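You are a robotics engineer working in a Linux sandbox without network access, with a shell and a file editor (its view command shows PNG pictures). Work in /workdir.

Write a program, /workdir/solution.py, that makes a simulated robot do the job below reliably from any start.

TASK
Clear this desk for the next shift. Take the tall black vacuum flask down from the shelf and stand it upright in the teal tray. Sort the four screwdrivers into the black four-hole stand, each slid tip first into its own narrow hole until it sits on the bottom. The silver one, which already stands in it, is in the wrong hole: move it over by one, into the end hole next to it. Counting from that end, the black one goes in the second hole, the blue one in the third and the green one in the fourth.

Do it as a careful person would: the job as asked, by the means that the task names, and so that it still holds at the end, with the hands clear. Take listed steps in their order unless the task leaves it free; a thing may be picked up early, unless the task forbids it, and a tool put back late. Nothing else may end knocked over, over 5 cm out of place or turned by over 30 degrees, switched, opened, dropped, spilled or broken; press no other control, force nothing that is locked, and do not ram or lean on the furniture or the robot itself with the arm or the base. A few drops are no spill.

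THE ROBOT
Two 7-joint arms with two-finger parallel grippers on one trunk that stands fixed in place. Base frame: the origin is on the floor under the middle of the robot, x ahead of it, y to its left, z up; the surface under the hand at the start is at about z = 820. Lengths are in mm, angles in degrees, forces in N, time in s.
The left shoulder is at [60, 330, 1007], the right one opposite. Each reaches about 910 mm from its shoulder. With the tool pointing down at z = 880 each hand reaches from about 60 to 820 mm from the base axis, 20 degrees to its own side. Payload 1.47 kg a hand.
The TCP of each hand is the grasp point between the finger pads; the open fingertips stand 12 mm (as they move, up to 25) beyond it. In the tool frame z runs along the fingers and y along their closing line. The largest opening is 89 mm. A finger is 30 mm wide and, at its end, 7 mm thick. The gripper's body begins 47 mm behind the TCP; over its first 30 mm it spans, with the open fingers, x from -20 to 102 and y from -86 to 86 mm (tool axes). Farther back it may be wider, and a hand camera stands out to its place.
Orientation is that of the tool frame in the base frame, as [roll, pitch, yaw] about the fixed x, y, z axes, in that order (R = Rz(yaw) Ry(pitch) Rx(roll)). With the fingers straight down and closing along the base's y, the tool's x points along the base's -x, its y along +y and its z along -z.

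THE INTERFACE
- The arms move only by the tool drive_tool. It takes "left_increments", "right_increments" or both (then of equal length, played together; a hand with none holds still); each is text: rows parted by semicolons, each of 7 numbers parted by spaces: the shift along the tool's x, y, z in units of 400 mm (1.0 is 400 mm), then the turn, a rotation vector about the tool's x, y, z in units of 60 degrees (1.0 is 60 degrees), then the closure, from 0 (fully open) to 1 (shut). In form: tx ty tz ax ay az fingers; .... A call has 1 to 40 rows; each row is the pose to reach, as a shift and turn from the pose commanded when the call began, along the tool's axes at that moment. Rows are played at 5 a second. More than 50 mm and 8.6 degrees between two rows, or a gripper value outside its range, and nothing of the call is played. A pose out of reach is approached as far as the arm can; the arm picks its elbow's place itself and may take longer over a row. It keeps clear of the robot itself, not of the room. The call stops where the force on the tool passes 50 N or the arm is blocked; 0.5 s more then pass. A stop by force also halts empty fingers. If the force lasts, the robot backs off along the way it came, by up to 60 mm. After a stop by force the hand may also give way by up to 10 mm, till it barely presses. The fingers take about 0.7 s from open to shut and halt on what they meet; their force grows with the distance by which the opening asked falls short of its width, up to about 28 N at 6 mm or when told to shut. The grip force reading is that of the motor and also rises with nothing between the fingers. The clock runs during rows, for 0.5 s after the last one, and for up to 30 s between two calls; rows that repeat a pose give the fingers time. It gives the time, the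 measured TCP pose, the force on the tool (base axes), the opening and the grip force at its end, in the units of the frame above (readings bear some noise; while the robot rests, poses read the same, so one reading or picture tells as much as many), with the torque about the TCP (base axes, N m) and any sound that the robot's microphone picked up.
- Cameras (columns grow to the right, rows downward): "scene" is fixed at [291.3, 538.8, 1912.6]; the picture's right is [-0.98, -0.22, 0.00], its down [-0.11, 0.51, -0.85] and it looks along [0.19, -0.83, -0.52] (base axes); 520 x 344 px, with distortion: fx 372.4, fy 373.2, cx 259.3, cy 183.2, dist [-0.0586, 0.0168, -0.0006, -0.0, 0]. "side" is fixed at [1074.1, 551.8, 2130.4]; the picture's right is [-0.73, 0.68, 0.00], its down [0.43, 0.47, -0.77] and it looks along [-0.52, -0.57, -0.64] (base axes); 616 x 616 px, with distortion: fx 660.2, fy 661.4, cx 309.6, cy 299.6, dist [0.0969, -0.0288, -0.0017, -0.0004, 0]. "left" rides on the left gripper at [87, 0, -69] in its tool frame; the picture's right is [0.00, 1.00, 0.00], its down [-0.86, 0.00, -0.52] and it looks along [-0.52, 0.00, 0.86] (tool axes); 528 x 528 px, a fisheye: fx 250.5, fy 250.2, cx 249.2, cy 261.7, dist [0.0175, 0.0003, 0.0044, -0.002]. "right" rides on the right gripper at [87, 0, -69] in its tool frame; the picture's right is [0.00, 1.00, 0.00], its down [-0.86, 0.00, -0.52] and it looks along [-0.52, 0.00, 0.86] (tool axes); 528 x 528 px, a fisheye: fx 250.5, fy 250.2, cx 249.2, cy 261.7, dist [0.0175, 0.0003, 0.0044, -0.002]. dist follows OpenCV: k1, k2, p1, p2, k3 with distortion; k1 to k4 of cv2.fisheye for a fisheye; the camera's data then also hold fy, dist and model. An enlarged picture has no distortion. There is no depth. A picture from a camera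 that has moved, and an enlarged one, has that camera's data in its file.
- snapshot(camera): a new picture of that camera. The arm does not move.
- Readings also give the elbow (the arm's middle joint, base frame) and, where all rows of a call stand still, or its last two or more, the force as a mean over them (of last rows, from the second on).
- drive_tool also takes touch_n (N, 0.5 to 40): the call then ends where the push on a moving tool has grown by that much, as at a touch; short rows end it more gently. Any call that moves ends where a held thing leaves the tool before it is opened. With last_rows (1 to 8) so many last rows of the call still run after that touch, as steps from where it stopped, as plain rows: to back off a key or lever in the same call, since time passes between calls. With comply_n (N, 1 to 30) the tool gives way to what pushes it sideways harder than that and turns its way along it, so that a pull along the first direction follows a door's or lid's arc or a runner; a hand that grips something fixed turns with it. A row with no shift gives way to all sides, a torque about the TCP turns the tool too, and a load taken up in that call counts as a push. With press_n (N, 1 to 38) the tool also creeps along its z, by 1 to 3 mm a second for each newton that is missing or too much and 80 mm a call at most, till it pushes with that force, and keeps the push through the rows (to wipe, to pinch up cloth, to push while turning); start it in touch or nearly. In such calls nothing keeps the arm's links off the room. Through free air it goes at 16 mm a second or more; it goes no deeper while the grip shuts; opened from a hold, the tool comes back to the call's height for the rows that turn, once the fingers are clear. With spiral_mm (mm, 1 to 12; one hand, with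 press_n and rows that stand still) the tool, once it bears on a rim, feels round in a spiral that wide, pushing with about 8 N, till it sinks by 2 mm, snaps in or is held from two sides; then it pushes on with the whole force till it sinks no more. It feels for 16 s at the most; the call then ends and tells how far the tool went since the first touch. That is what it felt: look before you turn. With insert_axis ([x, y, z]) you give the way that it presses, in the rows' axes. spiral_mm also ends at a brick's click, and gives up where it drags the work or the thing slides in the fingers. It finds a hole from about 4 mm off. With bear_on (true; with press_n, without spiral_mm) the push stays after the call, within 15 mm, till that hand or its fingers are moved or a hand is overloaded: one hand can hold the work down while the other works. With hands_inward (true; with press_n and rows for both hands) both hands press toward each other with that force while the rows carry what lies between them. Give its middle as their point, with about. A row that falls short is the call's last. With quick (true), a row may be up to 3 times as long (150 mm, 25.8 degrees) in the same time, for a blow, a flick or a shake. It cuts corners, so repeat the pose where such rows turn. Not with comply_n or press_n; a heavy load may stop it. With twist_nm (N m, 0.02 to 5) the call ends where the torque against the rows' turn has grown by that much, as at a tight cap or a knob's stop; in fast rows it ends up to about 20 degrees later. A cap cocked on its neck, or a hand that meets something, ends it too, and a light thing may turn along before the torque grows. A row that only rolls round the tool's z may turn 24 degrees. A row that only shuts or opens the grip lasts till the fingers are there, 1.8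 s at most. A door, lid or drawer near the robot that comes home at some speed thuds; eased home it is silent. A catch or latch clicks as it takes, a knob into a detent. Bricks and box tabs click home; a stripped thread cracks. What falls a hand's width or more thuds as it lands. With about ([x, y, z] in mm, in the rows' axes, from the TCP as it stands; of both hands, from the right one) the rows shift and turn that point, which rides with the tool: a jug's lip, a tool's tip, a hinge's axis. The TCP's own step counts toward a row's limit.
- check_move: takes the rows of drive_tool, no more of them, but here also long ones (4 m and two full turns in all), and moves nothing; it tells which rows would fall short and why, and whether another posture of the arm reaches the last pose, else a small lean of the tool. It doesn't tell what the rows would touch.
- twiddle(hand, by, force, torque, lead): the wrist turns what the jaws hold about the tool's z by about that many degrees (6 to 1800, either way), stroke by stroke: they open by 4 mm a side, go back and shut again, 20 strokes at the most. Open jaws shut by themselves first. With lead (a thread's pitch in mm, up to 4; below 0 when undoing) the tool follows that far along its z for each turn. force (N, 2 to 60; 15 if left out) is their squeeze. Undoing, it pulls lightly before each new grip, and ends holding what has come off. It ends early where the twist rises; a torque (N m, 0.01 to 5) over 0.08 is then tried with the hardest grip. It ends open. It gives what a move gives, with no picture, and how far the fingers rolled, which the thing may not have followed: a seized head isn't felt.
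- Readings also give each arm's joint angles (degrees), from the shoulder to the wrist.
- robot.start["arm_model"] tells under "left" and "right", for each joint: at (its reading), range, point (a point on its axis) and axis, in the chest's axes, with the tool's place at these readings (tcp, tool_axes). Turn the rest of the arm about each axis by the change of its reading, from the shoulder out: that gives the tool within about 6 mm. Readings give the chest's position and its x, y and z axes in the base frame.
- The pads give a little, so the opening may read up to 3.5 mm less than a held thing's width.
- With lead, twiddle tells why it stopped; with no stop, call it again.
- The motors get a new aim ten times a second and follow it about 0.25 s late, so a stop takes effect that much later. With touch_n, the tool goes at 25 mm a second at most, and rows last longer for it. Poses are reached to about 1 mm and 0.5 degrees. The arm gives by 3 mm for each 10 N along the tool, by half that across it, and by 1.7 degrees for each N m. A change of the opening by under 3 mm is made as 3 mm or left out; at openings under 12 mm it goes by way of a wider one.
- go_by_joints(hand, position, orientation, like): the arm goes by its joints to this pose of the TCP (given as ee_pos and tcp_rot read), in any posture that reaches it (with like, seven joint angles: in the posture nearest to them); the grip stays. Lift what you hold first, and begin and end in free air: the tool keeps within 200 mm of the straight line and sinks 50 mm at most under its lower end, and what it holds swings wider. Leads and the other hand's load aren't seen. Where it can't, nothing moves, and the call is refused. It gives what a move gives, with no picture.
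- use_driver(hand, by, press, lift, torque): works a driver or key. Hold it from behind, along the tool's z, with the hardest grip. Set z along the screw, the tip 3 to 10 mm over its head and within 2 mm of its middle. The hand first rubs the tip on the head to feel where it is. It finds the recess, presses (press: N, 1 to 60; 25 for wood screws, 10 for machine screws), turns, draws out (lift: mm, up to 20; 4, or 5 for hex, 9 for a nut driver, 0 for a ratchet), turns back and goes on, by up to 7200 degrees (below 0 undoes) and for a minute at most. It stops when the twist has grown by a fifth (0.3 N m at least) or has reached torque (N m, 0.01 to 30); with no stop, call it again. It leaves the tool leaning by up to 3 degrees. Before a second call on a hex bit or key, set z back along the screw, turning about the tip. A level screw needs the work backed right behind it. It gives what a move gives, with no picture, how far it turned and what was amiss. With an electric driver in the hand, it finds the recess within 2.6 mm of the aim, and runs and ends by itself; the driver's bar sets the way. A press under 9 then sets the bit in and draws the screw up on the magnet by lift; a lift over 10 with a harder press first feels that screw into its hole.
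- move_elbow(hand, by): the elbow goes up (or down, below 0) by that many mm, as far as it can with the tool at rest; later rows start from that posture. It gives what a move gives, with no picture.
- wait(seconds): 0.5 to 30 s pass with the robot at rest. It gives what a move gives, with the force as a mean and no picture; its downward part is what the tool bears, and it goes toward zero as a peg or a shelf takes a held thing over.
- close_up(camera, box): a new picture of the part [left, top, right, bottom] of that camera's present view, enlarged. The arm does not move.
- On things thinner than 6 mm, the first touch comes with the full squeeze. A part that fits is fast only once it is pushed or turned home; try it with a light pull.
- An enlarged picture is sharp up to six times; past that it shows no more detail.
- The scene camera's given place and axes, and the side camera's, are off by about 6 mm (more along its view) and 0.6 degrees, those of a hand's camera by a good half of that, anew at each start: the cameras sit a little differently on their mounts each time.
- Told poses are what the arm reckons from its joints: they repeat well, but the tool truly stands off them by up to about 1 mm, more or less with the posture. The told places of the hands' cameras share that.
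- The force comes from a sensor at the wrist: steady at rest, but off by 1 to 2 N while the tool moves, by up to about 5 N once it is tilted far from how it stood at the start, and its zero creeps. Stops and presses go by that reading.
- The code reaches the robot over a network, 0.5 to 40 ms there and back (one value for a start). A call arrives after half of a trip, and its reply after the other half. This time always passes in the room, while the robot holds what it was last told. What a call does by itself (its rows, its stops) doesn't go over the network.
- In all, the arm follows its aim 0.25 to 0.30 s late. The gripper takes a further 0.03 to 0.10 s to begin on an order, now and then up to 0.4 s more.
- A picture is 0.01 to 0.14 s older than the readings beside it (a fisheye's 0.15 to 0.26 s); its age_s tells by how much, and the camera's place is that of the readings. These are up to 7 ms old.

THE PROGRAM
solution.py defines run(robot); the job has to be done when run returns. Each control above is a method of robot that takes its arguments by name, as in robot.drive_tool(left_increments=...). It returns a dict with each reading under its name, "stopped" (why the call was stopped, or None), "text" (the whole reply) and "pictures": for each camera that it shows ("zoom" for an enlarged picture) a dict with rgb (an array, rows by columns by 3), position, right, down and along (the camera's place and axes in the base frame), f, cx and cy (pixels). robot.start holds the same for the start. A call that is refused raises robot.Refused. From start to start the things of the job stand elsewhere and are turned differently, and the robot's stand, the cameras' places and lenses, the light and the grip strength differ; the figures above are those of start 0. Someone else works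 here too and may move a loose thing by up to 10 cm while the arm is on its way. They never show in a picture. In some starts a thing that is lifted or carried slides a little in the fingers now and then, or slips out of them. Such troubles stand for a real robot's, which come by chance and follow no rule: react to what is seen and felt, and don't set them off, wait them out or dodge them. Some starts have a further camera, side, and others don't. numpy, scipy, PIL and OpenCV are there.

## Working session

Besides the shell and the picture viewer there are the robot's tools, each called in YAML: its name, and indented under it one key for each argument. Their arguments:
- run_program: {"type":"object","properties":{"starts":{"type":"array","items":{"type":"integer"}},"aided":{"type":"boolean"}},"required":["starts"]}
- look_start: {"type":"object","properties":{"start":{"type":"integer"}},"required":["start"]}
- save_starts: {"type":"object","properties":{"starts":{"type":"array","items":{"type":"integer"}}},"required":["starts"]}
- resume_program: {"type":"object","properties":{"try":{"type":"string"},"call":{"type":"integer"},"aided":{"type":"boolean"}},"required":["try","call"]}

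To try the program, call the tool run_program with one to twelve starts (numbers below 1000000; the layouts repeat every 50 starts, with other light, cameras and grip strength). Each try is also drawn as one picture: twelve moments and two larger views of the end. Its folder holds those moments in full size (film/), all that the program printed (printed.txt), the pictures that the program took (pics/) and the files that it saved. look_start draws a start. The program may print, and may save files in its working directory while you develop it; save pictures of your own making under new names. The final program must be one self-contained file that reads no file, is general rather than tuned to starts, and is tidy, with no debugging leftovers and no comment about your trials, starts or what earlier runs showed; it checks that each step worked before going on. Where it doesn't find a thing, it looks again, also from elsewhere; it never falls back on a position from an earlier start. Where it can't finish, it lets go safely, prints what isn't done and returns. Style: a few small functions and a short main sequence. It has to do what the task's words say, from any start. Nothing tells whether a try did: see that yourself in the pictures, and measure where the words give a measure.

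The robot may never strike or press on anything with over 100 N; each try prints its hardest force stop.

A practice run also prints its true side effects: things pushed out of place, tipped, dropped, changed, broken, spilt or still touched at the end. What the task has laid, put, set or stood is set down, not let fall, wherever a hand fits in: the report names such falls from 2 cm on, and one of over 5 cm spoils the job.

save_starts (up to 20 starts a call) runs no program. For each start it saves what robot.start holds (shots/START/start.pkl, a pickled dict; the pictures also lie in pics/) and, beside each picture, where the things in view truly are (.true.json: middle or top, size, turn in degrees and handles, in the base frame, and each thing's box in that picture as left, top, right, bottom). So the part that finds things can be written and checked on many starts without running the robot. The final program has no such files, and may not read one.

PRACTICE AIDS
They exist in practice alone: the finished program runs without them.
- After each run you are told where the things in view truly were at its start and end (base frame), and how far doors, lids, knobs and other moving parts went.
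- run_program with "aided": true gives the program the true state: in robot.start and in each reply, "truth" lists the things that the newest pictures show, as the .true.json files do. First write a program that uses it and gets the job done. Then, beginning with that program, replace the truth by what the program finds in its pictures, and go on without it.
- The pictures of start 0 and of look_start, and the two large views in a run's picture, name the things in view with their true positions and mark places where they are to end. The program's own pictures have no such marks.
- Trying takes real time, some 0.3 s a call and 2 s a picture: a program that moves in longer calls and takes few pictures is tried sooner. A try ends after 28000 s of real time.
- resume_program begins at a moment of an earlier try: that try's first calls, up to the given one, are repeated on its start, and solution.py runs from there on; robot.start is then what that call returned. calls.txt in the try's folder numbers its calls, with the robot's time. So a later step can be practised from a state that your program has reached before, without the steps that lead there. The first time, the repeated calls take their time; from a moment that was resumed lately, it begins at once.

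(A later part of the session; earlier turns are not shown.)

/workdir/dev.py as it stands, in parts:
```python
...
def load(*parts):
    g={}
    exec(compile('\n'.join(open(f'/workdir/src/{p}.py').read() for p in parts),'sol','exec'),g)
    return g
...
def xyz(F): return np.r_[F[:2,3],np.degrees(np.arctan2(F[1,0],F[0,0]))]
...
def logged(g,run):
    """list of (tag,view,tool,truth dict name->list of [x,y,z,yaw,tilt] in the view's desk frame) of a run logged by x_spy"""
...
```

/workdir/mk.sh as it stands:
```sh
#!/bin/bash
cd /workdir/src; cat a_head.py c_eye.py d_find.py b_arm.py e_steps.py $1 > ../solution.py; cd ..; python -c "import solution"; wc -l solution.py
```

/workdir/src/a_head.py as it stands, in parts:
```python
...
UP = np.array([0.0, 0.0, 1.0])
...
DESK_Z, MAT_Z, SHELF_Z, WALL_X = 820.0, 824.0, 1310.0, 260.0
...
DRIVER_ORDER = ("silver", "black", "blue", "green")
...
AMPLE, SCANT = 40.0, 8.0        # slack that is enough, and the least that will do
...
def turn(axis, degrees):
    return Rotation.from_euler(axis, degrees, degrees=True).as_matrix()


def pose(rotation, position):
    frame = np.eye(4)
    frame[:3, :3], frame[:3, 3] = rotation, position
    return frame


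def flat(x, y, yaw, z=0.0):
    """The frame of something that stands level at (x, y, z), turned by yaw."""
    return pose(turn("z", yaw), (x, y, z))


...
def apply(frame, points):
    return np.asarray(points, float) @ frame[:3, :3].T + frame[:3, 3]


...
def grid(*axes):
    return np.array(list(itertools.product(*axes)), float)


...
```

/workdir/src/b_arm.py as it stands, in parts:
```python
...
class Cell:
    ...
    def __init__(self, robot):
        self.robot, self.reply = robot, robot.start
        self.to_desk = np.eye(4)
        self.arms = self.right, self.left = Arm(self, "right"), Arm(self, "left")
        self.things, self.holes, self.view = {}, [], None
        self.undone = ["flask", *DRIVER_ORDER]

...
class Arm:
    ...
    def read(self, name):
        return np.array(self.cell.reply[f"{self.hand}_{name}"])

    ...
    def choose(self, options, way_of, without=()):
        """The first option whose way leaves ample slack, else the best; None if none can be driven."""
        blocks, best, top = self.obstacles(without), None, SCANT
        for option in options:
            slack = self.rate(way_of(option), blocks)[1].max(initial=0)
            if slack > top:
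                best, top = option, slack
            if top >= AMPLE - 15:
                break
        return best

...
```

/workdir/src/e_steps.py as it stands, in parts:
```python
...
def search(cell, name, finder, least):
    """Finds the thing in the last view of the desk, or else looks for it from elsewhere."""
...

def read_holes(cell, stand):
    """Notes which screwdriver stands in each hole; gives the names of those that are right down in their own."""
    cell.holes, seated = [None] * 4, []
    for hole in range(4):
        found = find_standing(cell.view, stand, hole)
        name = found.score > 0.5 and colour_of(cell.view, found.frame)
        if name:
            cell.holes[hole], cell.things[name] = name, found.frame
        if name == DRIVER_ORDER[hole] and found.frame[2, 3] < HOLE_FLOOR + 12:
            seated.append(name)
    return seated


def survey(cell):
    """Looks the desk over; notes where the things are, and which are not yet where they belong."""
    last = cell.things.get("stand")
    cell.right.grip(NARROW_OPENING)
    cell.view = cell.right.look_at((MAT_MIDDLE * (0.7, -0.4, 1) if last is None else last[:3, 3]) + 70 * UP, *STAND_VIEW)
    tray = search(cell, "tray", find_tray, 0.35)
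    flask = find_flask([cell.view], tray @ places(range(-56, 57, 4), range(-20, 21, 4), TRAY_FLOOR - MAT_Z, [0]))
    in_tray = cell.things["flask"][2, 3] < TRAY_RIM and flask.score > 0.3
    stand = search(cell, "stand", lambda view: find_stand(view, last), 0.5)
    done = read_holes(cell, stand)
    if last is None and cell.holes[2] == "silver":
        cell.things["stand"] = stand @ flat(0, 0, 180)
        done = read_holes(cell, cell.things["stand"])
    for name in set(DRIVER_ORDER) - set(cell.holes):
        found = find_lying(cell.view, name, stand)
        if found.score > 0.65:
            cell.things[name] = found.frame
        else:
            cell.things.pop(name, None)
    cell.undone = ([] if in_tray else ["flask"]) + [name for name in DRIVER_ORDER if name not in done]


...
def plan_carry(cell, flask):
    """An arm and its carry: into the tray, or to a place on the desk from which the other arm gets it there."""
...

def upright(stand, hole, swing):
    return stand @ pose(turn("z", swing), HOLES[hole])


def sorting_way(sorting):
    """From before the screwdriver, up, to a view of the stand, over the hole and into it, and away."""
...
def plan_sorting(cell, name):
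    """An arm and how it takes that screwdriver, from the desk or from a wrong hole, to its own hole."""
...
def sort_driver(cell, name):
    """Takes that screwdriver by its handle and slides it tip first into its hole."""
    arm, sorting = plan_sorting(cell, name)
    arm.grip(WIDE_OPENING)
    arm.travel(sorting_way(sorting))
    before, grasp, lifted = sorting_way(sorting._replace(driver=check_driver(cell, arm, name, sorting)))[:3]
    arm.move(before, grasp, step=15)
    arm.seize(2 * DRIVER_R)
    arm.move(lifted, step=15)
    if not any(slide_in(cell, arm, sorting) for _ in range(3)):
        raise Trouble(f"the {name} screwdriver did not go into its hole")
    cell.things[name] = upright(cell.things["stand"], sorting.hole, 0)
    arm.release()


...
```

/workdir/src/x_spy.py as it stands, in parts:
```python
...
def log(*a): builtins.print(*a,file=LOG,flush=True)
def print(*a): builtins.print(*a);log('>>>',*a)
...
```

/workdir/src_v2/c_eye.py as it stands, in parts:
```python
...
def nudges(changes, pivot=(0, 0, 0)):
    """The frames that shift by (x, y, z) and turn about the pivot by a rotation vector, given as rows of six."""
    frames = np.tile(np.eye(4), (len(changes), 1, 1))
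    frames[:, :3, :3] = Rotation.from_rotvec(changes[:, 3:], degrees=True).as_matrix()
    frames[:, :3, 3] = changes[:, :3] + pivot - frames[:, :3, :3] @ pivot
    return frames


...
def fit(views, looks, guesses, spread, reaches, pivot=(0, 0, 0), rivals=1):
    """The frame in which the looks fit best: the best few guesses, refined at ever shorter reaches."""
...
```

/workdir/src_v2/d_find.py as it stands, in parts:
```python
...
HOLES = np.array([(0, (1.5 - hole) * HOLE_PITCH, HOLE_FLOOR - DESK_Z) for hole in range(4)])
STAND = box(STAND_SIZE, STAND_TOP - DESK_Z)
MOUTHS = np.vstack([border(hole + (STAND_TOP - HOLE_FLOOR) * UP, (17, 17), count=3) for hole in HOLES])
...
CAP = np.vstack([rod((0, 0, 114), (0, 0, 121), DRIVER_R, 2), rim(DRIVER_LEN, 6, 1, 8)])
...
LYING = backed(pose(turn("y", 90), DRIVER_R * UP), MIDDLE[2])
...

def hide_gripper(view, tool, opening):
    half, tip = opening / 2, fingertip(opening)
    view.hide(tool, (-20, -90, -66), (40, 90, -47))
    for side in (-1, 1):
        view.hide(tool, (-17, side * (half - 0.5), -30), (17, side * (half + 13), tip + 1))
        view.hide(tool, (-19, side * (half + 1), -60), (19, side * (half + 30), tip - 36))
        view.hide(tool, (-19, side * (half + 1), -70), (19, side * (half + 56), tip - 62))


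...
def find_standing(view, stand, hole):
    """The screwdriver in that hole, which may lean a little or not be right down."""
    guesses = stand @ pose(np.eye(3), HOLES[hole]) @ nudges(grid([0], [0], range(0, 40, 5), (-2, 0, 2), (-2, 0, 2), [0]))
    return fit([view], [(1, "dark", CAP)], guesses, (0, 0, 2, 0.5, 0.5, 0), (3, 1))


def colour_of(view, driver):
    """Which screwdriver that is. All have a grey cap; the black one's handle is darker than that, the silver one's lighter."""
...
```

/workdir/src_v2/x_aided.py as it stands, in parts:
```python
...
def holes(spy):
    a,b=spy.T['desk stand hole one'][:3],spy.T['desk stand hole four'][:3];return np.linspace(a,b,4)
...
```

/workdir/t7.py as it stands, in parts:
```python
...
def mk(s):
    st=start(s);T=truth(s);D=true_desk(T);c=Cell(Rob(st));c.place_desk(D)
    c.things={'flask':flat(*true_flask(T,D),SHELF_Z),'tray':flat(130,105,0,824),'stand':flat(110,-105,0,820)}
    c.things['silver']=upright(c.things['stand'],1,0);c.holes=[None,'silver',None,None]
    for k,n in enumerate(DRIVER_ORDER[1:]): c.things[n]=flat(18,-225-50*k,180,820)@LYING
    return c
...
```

```bash
cd /workdir && python - <<'E'
def sub(f,a,b):
    s=open(f).read();assert s.count(a)==1,(f,a,s.count(a));open(f,'w').write(s.replace(a,b))
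sub('src/d_find.py','''    """The screwdriver in that hole, which may lean a little or not be right down."""
    guesses = stand @ pose(np.eye(3), HOLES[hole]) @ nudges(grid([0], [0], range(0, 40, 5), (-2, 0, 2), (-2, 0, 2), [0]))
    return fit([view], [(1, "dark", CAP)], guesses, (0, 0, 2, 0.5, 0.5, 0), (3, 1))
''','''    """The screwdriver that sits on the bottom of that hole, where it has play to lean."""
    leans = nudges(grid([0], [0], [0], range(-10, 11, 2), range(-10, 11, 2), [0]), 50 * UP)
    return fit([view], [(1, "dark", CAP)], upright(stand, hole) @ leans, (0, 0, 0.5, 0.7, 0.7, 0), (3, 1), 50 * UP)
''')
sub('src/d_find.py','''def hide_gripper(''','''def upright(stand, hole, swing=0):
    """The frame of a screwdriver that stands in that hole of the stand."""
    return stand @ pose(turn("z", swing), HOLES[hole])


def hide_gripper(''')
E='src/e_steps.py'
sub(E,'''def upright(stand, hole, swing):
    return stand @ pose(turn("z", swing), HOLES[hole])


''','')
sub(E,'upright(cell.things["stand"], sorting.hole, 0)','upright(cell.things["stand"], sorting.hole)')
s=open(E).read();a=s.index('def read_holes');b=s.index('def survey')
s=s[:a]+'''def read_holes(cell):
    """Notes which screwdriver stands in each hole."""
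    for hole in range(4):
        found = find_standing(cell.view, cell.things["stand"], hole)
        name = cell.holes[hole] = colour_of(cell.view, found.frame) if found.score > 0.6 else None
        if name:
            cell.things[name] = upright(cell.things["stand"], hole)


'''+s[b:]
open(E,'w').write(s)
sub(E,'''    done = read_holes(cell, stand)
''','''    read_holes(cell)
''')
sub(E,'''        done = read_holes(cell, cell.things["stand"])
''','''        read_holes(cell)
''')
sub(E,'''[name for name in DRIVER_ORDER if name not in done]''','''[name for name, seen in zip(DRIVER_ORDER, cell.holes) if name != seen]''')
sub('src/b_arm.py','self.things, self.holes, self.view = {}, [], None','self.things, self.holes, self.view = {}, [None] * 4, None')
sub('src/b_arm.py','if top >= AMPLE - 15:','if top >= 2 * SCANT:')
E
cat > t17.py <<'E'
from dev import *
import os
g=load('a_head','c_eye','d_find');globals().update(g)
pres=[];emp=[];bad=0
for d in sorted(glob.glob('runs/01[5-8]_*')+glob.glob('runs/02[3-9]_*')):
    if not os.path.exists(d+'/pics.pkl'): continue
    try: L=logged(g,os.path.basename(d))
    except Exception as e: continue
    for tag,v,T,D in L:
        if not tag.endswith('survey') or 'desk stand hole one' not in D: continue
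        h=D['desk stand hole one'][0];S=flat(h[0],h[1],h[3]+90,820)@flat(0,-45,0);st=fit([v],[(0.5,"dark",STAND),(0.5,"dark",MOUTHS)],S,(5,5,0,0,0,4),(6,3,.8)).frame
        occ=[any(np.linalg.norm(x[:2]-apply(S,HOLES[k])[:2])<10 and x[4]<45 for x in D.get('screwdriver',[])) for k in range(4)]
        for k in range(4):
            f=find_standing(v,st,k);(pres if occ[k] else emp).append((round(float(f.score),2),d[5:],tag.split()[0],k))
            if occ[k]:
                want='silver' if k==1 and not occ[0] else DRIVER_ORDER[k];c=colour_of(v,f.frame)
                if c!=want: bad+=1;print('colour',d,tag,k,c,f.score)
print(len(pres),sorted(pres)[:8]);print(len(emp),sorted(emp)[-12:],bad)
E
time python t17.py
```

```text
361 [(0.75, '017_start1', '208', 0), (0.75, '017_start11', '208', 0), (0.75, '018_start12', '151', 0), (0.77, '017_start1', '161', 0), (0.77, '017_start1', '231', 0), (0.77, '017_start11', '161', 0), (0.77, '017_start11', '231', 0), (0.8, '017_start7', '156', 0)]
411 [(0.22, '018_start9', '12', 2), (0.23, '016_start6', '188', 2), (0.23, '016_start6', '79', 2), (0.23, '017_start11', '12', 2), (0.23, '017_start6', '116', 2), (0.23, '018_start3', '32', 0), (0.24, '018_start3', '32', 2), (0.25, '017_start7', '12', 2), (0.26, '018_start12', '13', 2), (0.27, '017_start0', '12', 2), (0.27, '018_start9', '86', 1), (0.28, '018_start14', '12', 2)] 0
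real	0m27.573s
user	0m26.808s
sys	0m0.806s
```

```bash
cd /workdir && sed -i 's/if found.score > 0.6 else None/if found.score > 0.5 else None/' src/e_steps.py && cat > t18.py <<'E'
import glob,re,numpy as np,sys
Y={'black':-225,'blue':-275,'green':-325}
for f in sorted(glob.glob('runs/01[6-9]_*/log.txt')+glob.glob('runs/0[2-9][0-9]_*/log.txt')):
    out=set()
    for l in open(f):
        m=re.search(r'find_lying (\w+) \[(.*)\] s=(\S+)',l)
        if m and float(m[3])>.65 and m[1] in Y:
            v=np.array(m[2].split(),float)
            if np.hypot(v[0]-99,v[1]-Y[m[1]])>16 or abs(abs(v[3])-180)>8: out.add((m[1],*(v[[0,1,3]]//5*5).tolist()))
        m=re.search(r'find_(tray|stand) \[(.*)\] s=(\S+)',l)
        if m:
            v=np.array(m[2].split(),float);w={'tray':(135,107),'stand':(110,-105)}[m[1]]
            if np.hypot(*(v[:2]-w))>16: out.add((m[1],*(v[[0,1,3]]//5*5).tolist()))
    if out: print(f,out)
E
python t18.py
```

```text
runs/017_start0/log.txt {('black', 115.0, -230.0, -180.0), ('black', 115.0, -230.0, 180.0)}
runs/017_start1/log.txt {('black', 115.0, -225.0, -180.0), ('black', -45.0, -225.0, 0.0)}
runs/017_start11/log.txt {('black', -65.0, -225.0, -0.0)}
runs/017_start5/log.txt {('blue', -65.0, -280.0, -5.0)}
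runs/017_start7/log.txt {('black', -60.0, -230.0, 0.0)}
runs/018_start10/log.txt {('black', 115.0, -225.0, -180.0)}
runs/018_start12/log.txt {('black', -70.0, -225.0, -5.0), ('black', -45.0, -225.0, 0.0)}
runs/018_start3/log.txt {('black', 115.0, -230.0, 175.0), ('black', -50.0, -230.0, 0.0), ('black', -55.0, -230.0, -5.0), ('black', -60.0, -230.0, 0.0)}
runs/018_start7/log.txt {('black', 115.0, -230.0, -180.0), ('black', 130.0, -230.0, -180.0), ('black', -60.0, -230.0, 0.0)}
runs/018_start9/log.txt {('black', -55.0, -230.0, -5.0), ('black', -60.0, -230.0, 0.0)}
```

```bash
cd /workdir && cat > t19.py <<'E'
from t7 import *
import sys
rng=np.random.default_rng(int(sys.argv[1]));what=sys.argv[2]
def disp():
    a=rng.uniform(0,2*np.pi);return rng.uniform(40,100)*np.array([np.cos(a),np.sin(a)])
for it in range(int(sys.argv[3])):
    s=[25,26,24,0,3,8][it%6];c=mk(s);a=c.right;yaw=rng.uniform(-20,20)
    while 1:
        d=disp()
        if what=='tray' and 130+d[0]>105 and 105+d[1]>60: break
        if what=='stand' and 110+d[0]>35 and -105+d[1]<-45 and (d[1]>-35 or d[0]>30) and 110+d[0]<205: break
        if what=='driver' and d[0]>-5 : break
    if what=='tray':
        c.things['tray']=flat(130+d[0],105+d[1],yaw,824);f=flat(200,-250,-95,SHELF_Z);c.things['flask']=f
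        p=plan_carry(c,f);r=p and (p[0].hand,xyz(p[1].goal).round())
    else:
        c.things['flask']=flat(110,105,-70,828);r=[]
        if what=='stand': c.things['stand']=flat(110+d[0],-105+d[1],yaw,820);c.things['silver']=upright(c.things['stand'],1)
        else: c.things['black']=flat(18+d[0],-225+d[1],180+yaw,820)@LYING
        g['search']=lambda cell,name,*a:cell.things[name]
        for k,n in enumerate(DRIVER_ORDER[:4 if what=='stand' else 2]):
            if what=='stand' or k:
                try: arm,so=plan_sorting(c,n);r.append(f'{arm.hand[0]}{so.swing}')
                except Trouble as e: r.append('NO')
            c.things[n]=upright(c.things['stand'],k);c.holes=[*DRIVER_ORDER[:k+1]]+[None]*(3-k)
    print(what,s,d.round(),round(yaw),r,flush=True)
E
(python t19.py 1 tray 12; python t19.py 1 driver 12) > v/a.txt & python t19.py 1 stand 12 > v/b.txt; wait; cat v/a.txt v/b.txt
```

```text
tray 25 [ 46. -15.] 0 ('right', array([166.,  90., -70.]))
tray 26 [-25.  61.] 18 ('right', array([ 96., 162., -70.]))
tray 24 [84. 15.] 13 ('right', array([ 204.,  117., -105.]))
tray 0 [-22.  63.] 2 ('right', array([ 98., 168., -70.]))
tray 3 [-7. 85.] -15 ('right', array([114., 192., -70.]))
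tray 8 [ 81. -20.] -9 ('right', array([201.,  87., -70.]))
tray 25 [-8. 49.] 2 ('right', array([112., 154., -70.]))
tray 26 [70. 18.] 19 ('right', array([ 190.,  119., -105.]))
tray 24 [73. 30.] -2 ('right', array([ 193.,  135., -105.]))
tray 0 [53. 71.] 14 ('right', array([174., 174., -85.]))
tray 3 [80. 45.] 7 ('right', array([ 200.,  148., -105.]))
tray 8 [-6. 40.] 14 ('right', array([114., 142., -70.]))
driver 25 [ 46. -15.] 0 ['r85']
driver 26 [ 30. -57.] 18 ['NO']
driver 24 [84. 15.] 2 ['NO']
driver 0 [43. 48.] 2 ['r85']
driver 3 [ 97. -12.] -12 ['r85']
driver 8 [52. 83.] 9 ['r85']
driver 25 [58. 52.] 1 ['r85']
driver 26 [70. 18.] 11 ['r85']
driver 24 [73. 30.] -2 ['NO']
driver 0 [ 38. -60.] 14 ['NO']
driver 3 [  1. -49.] 0 ['r85']
driver 8 [32. 82.] 13 ['r85']
stand 25 [ 46. -15.] 0 ['r75', 'r75', 'r75', 'r75']
stand 26 [ 30. -57.] 18 ['r65', 'r65', 'r65', 'r50']
stand 24 [84. 15.] 2 ['r20', 'r50', 'NO', 'NO']
stand 0 [43. 48.] 2 ['r65', 'r75', 'r75', 'r75']
stand 3 [-8. 49.] -12 ['NO', 'r85', 'r100', 'r100']
stand 8 [-47.  -5.] 19 ['r75', 'r75', 'r75', 'r75']
stand 25 [ 37. -21.] 5 ['r75', 'r75', 'r75', 'r75']
stand 26 [-42.  11.] 1 ['r85', 'r85', 'r85', 'r85']
stand 24 [ 45. -60.] 6 ['r50', 'r75', 'r75', 'r75']
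stand 0 [ 38. -60.] -10 ['r75', 'r85', 'r85', 'r85']
stand 3 [ 34. -73.] 0 ['r85', 'r85', 'r85', 'r75']
stand 8 [16. 42.] 11 ['r65', 'r75', 'r75', 'r75']
```

```bash
cd /workdir && ./mk.sh x_spy.py
```

```text
1186 solution.py
```

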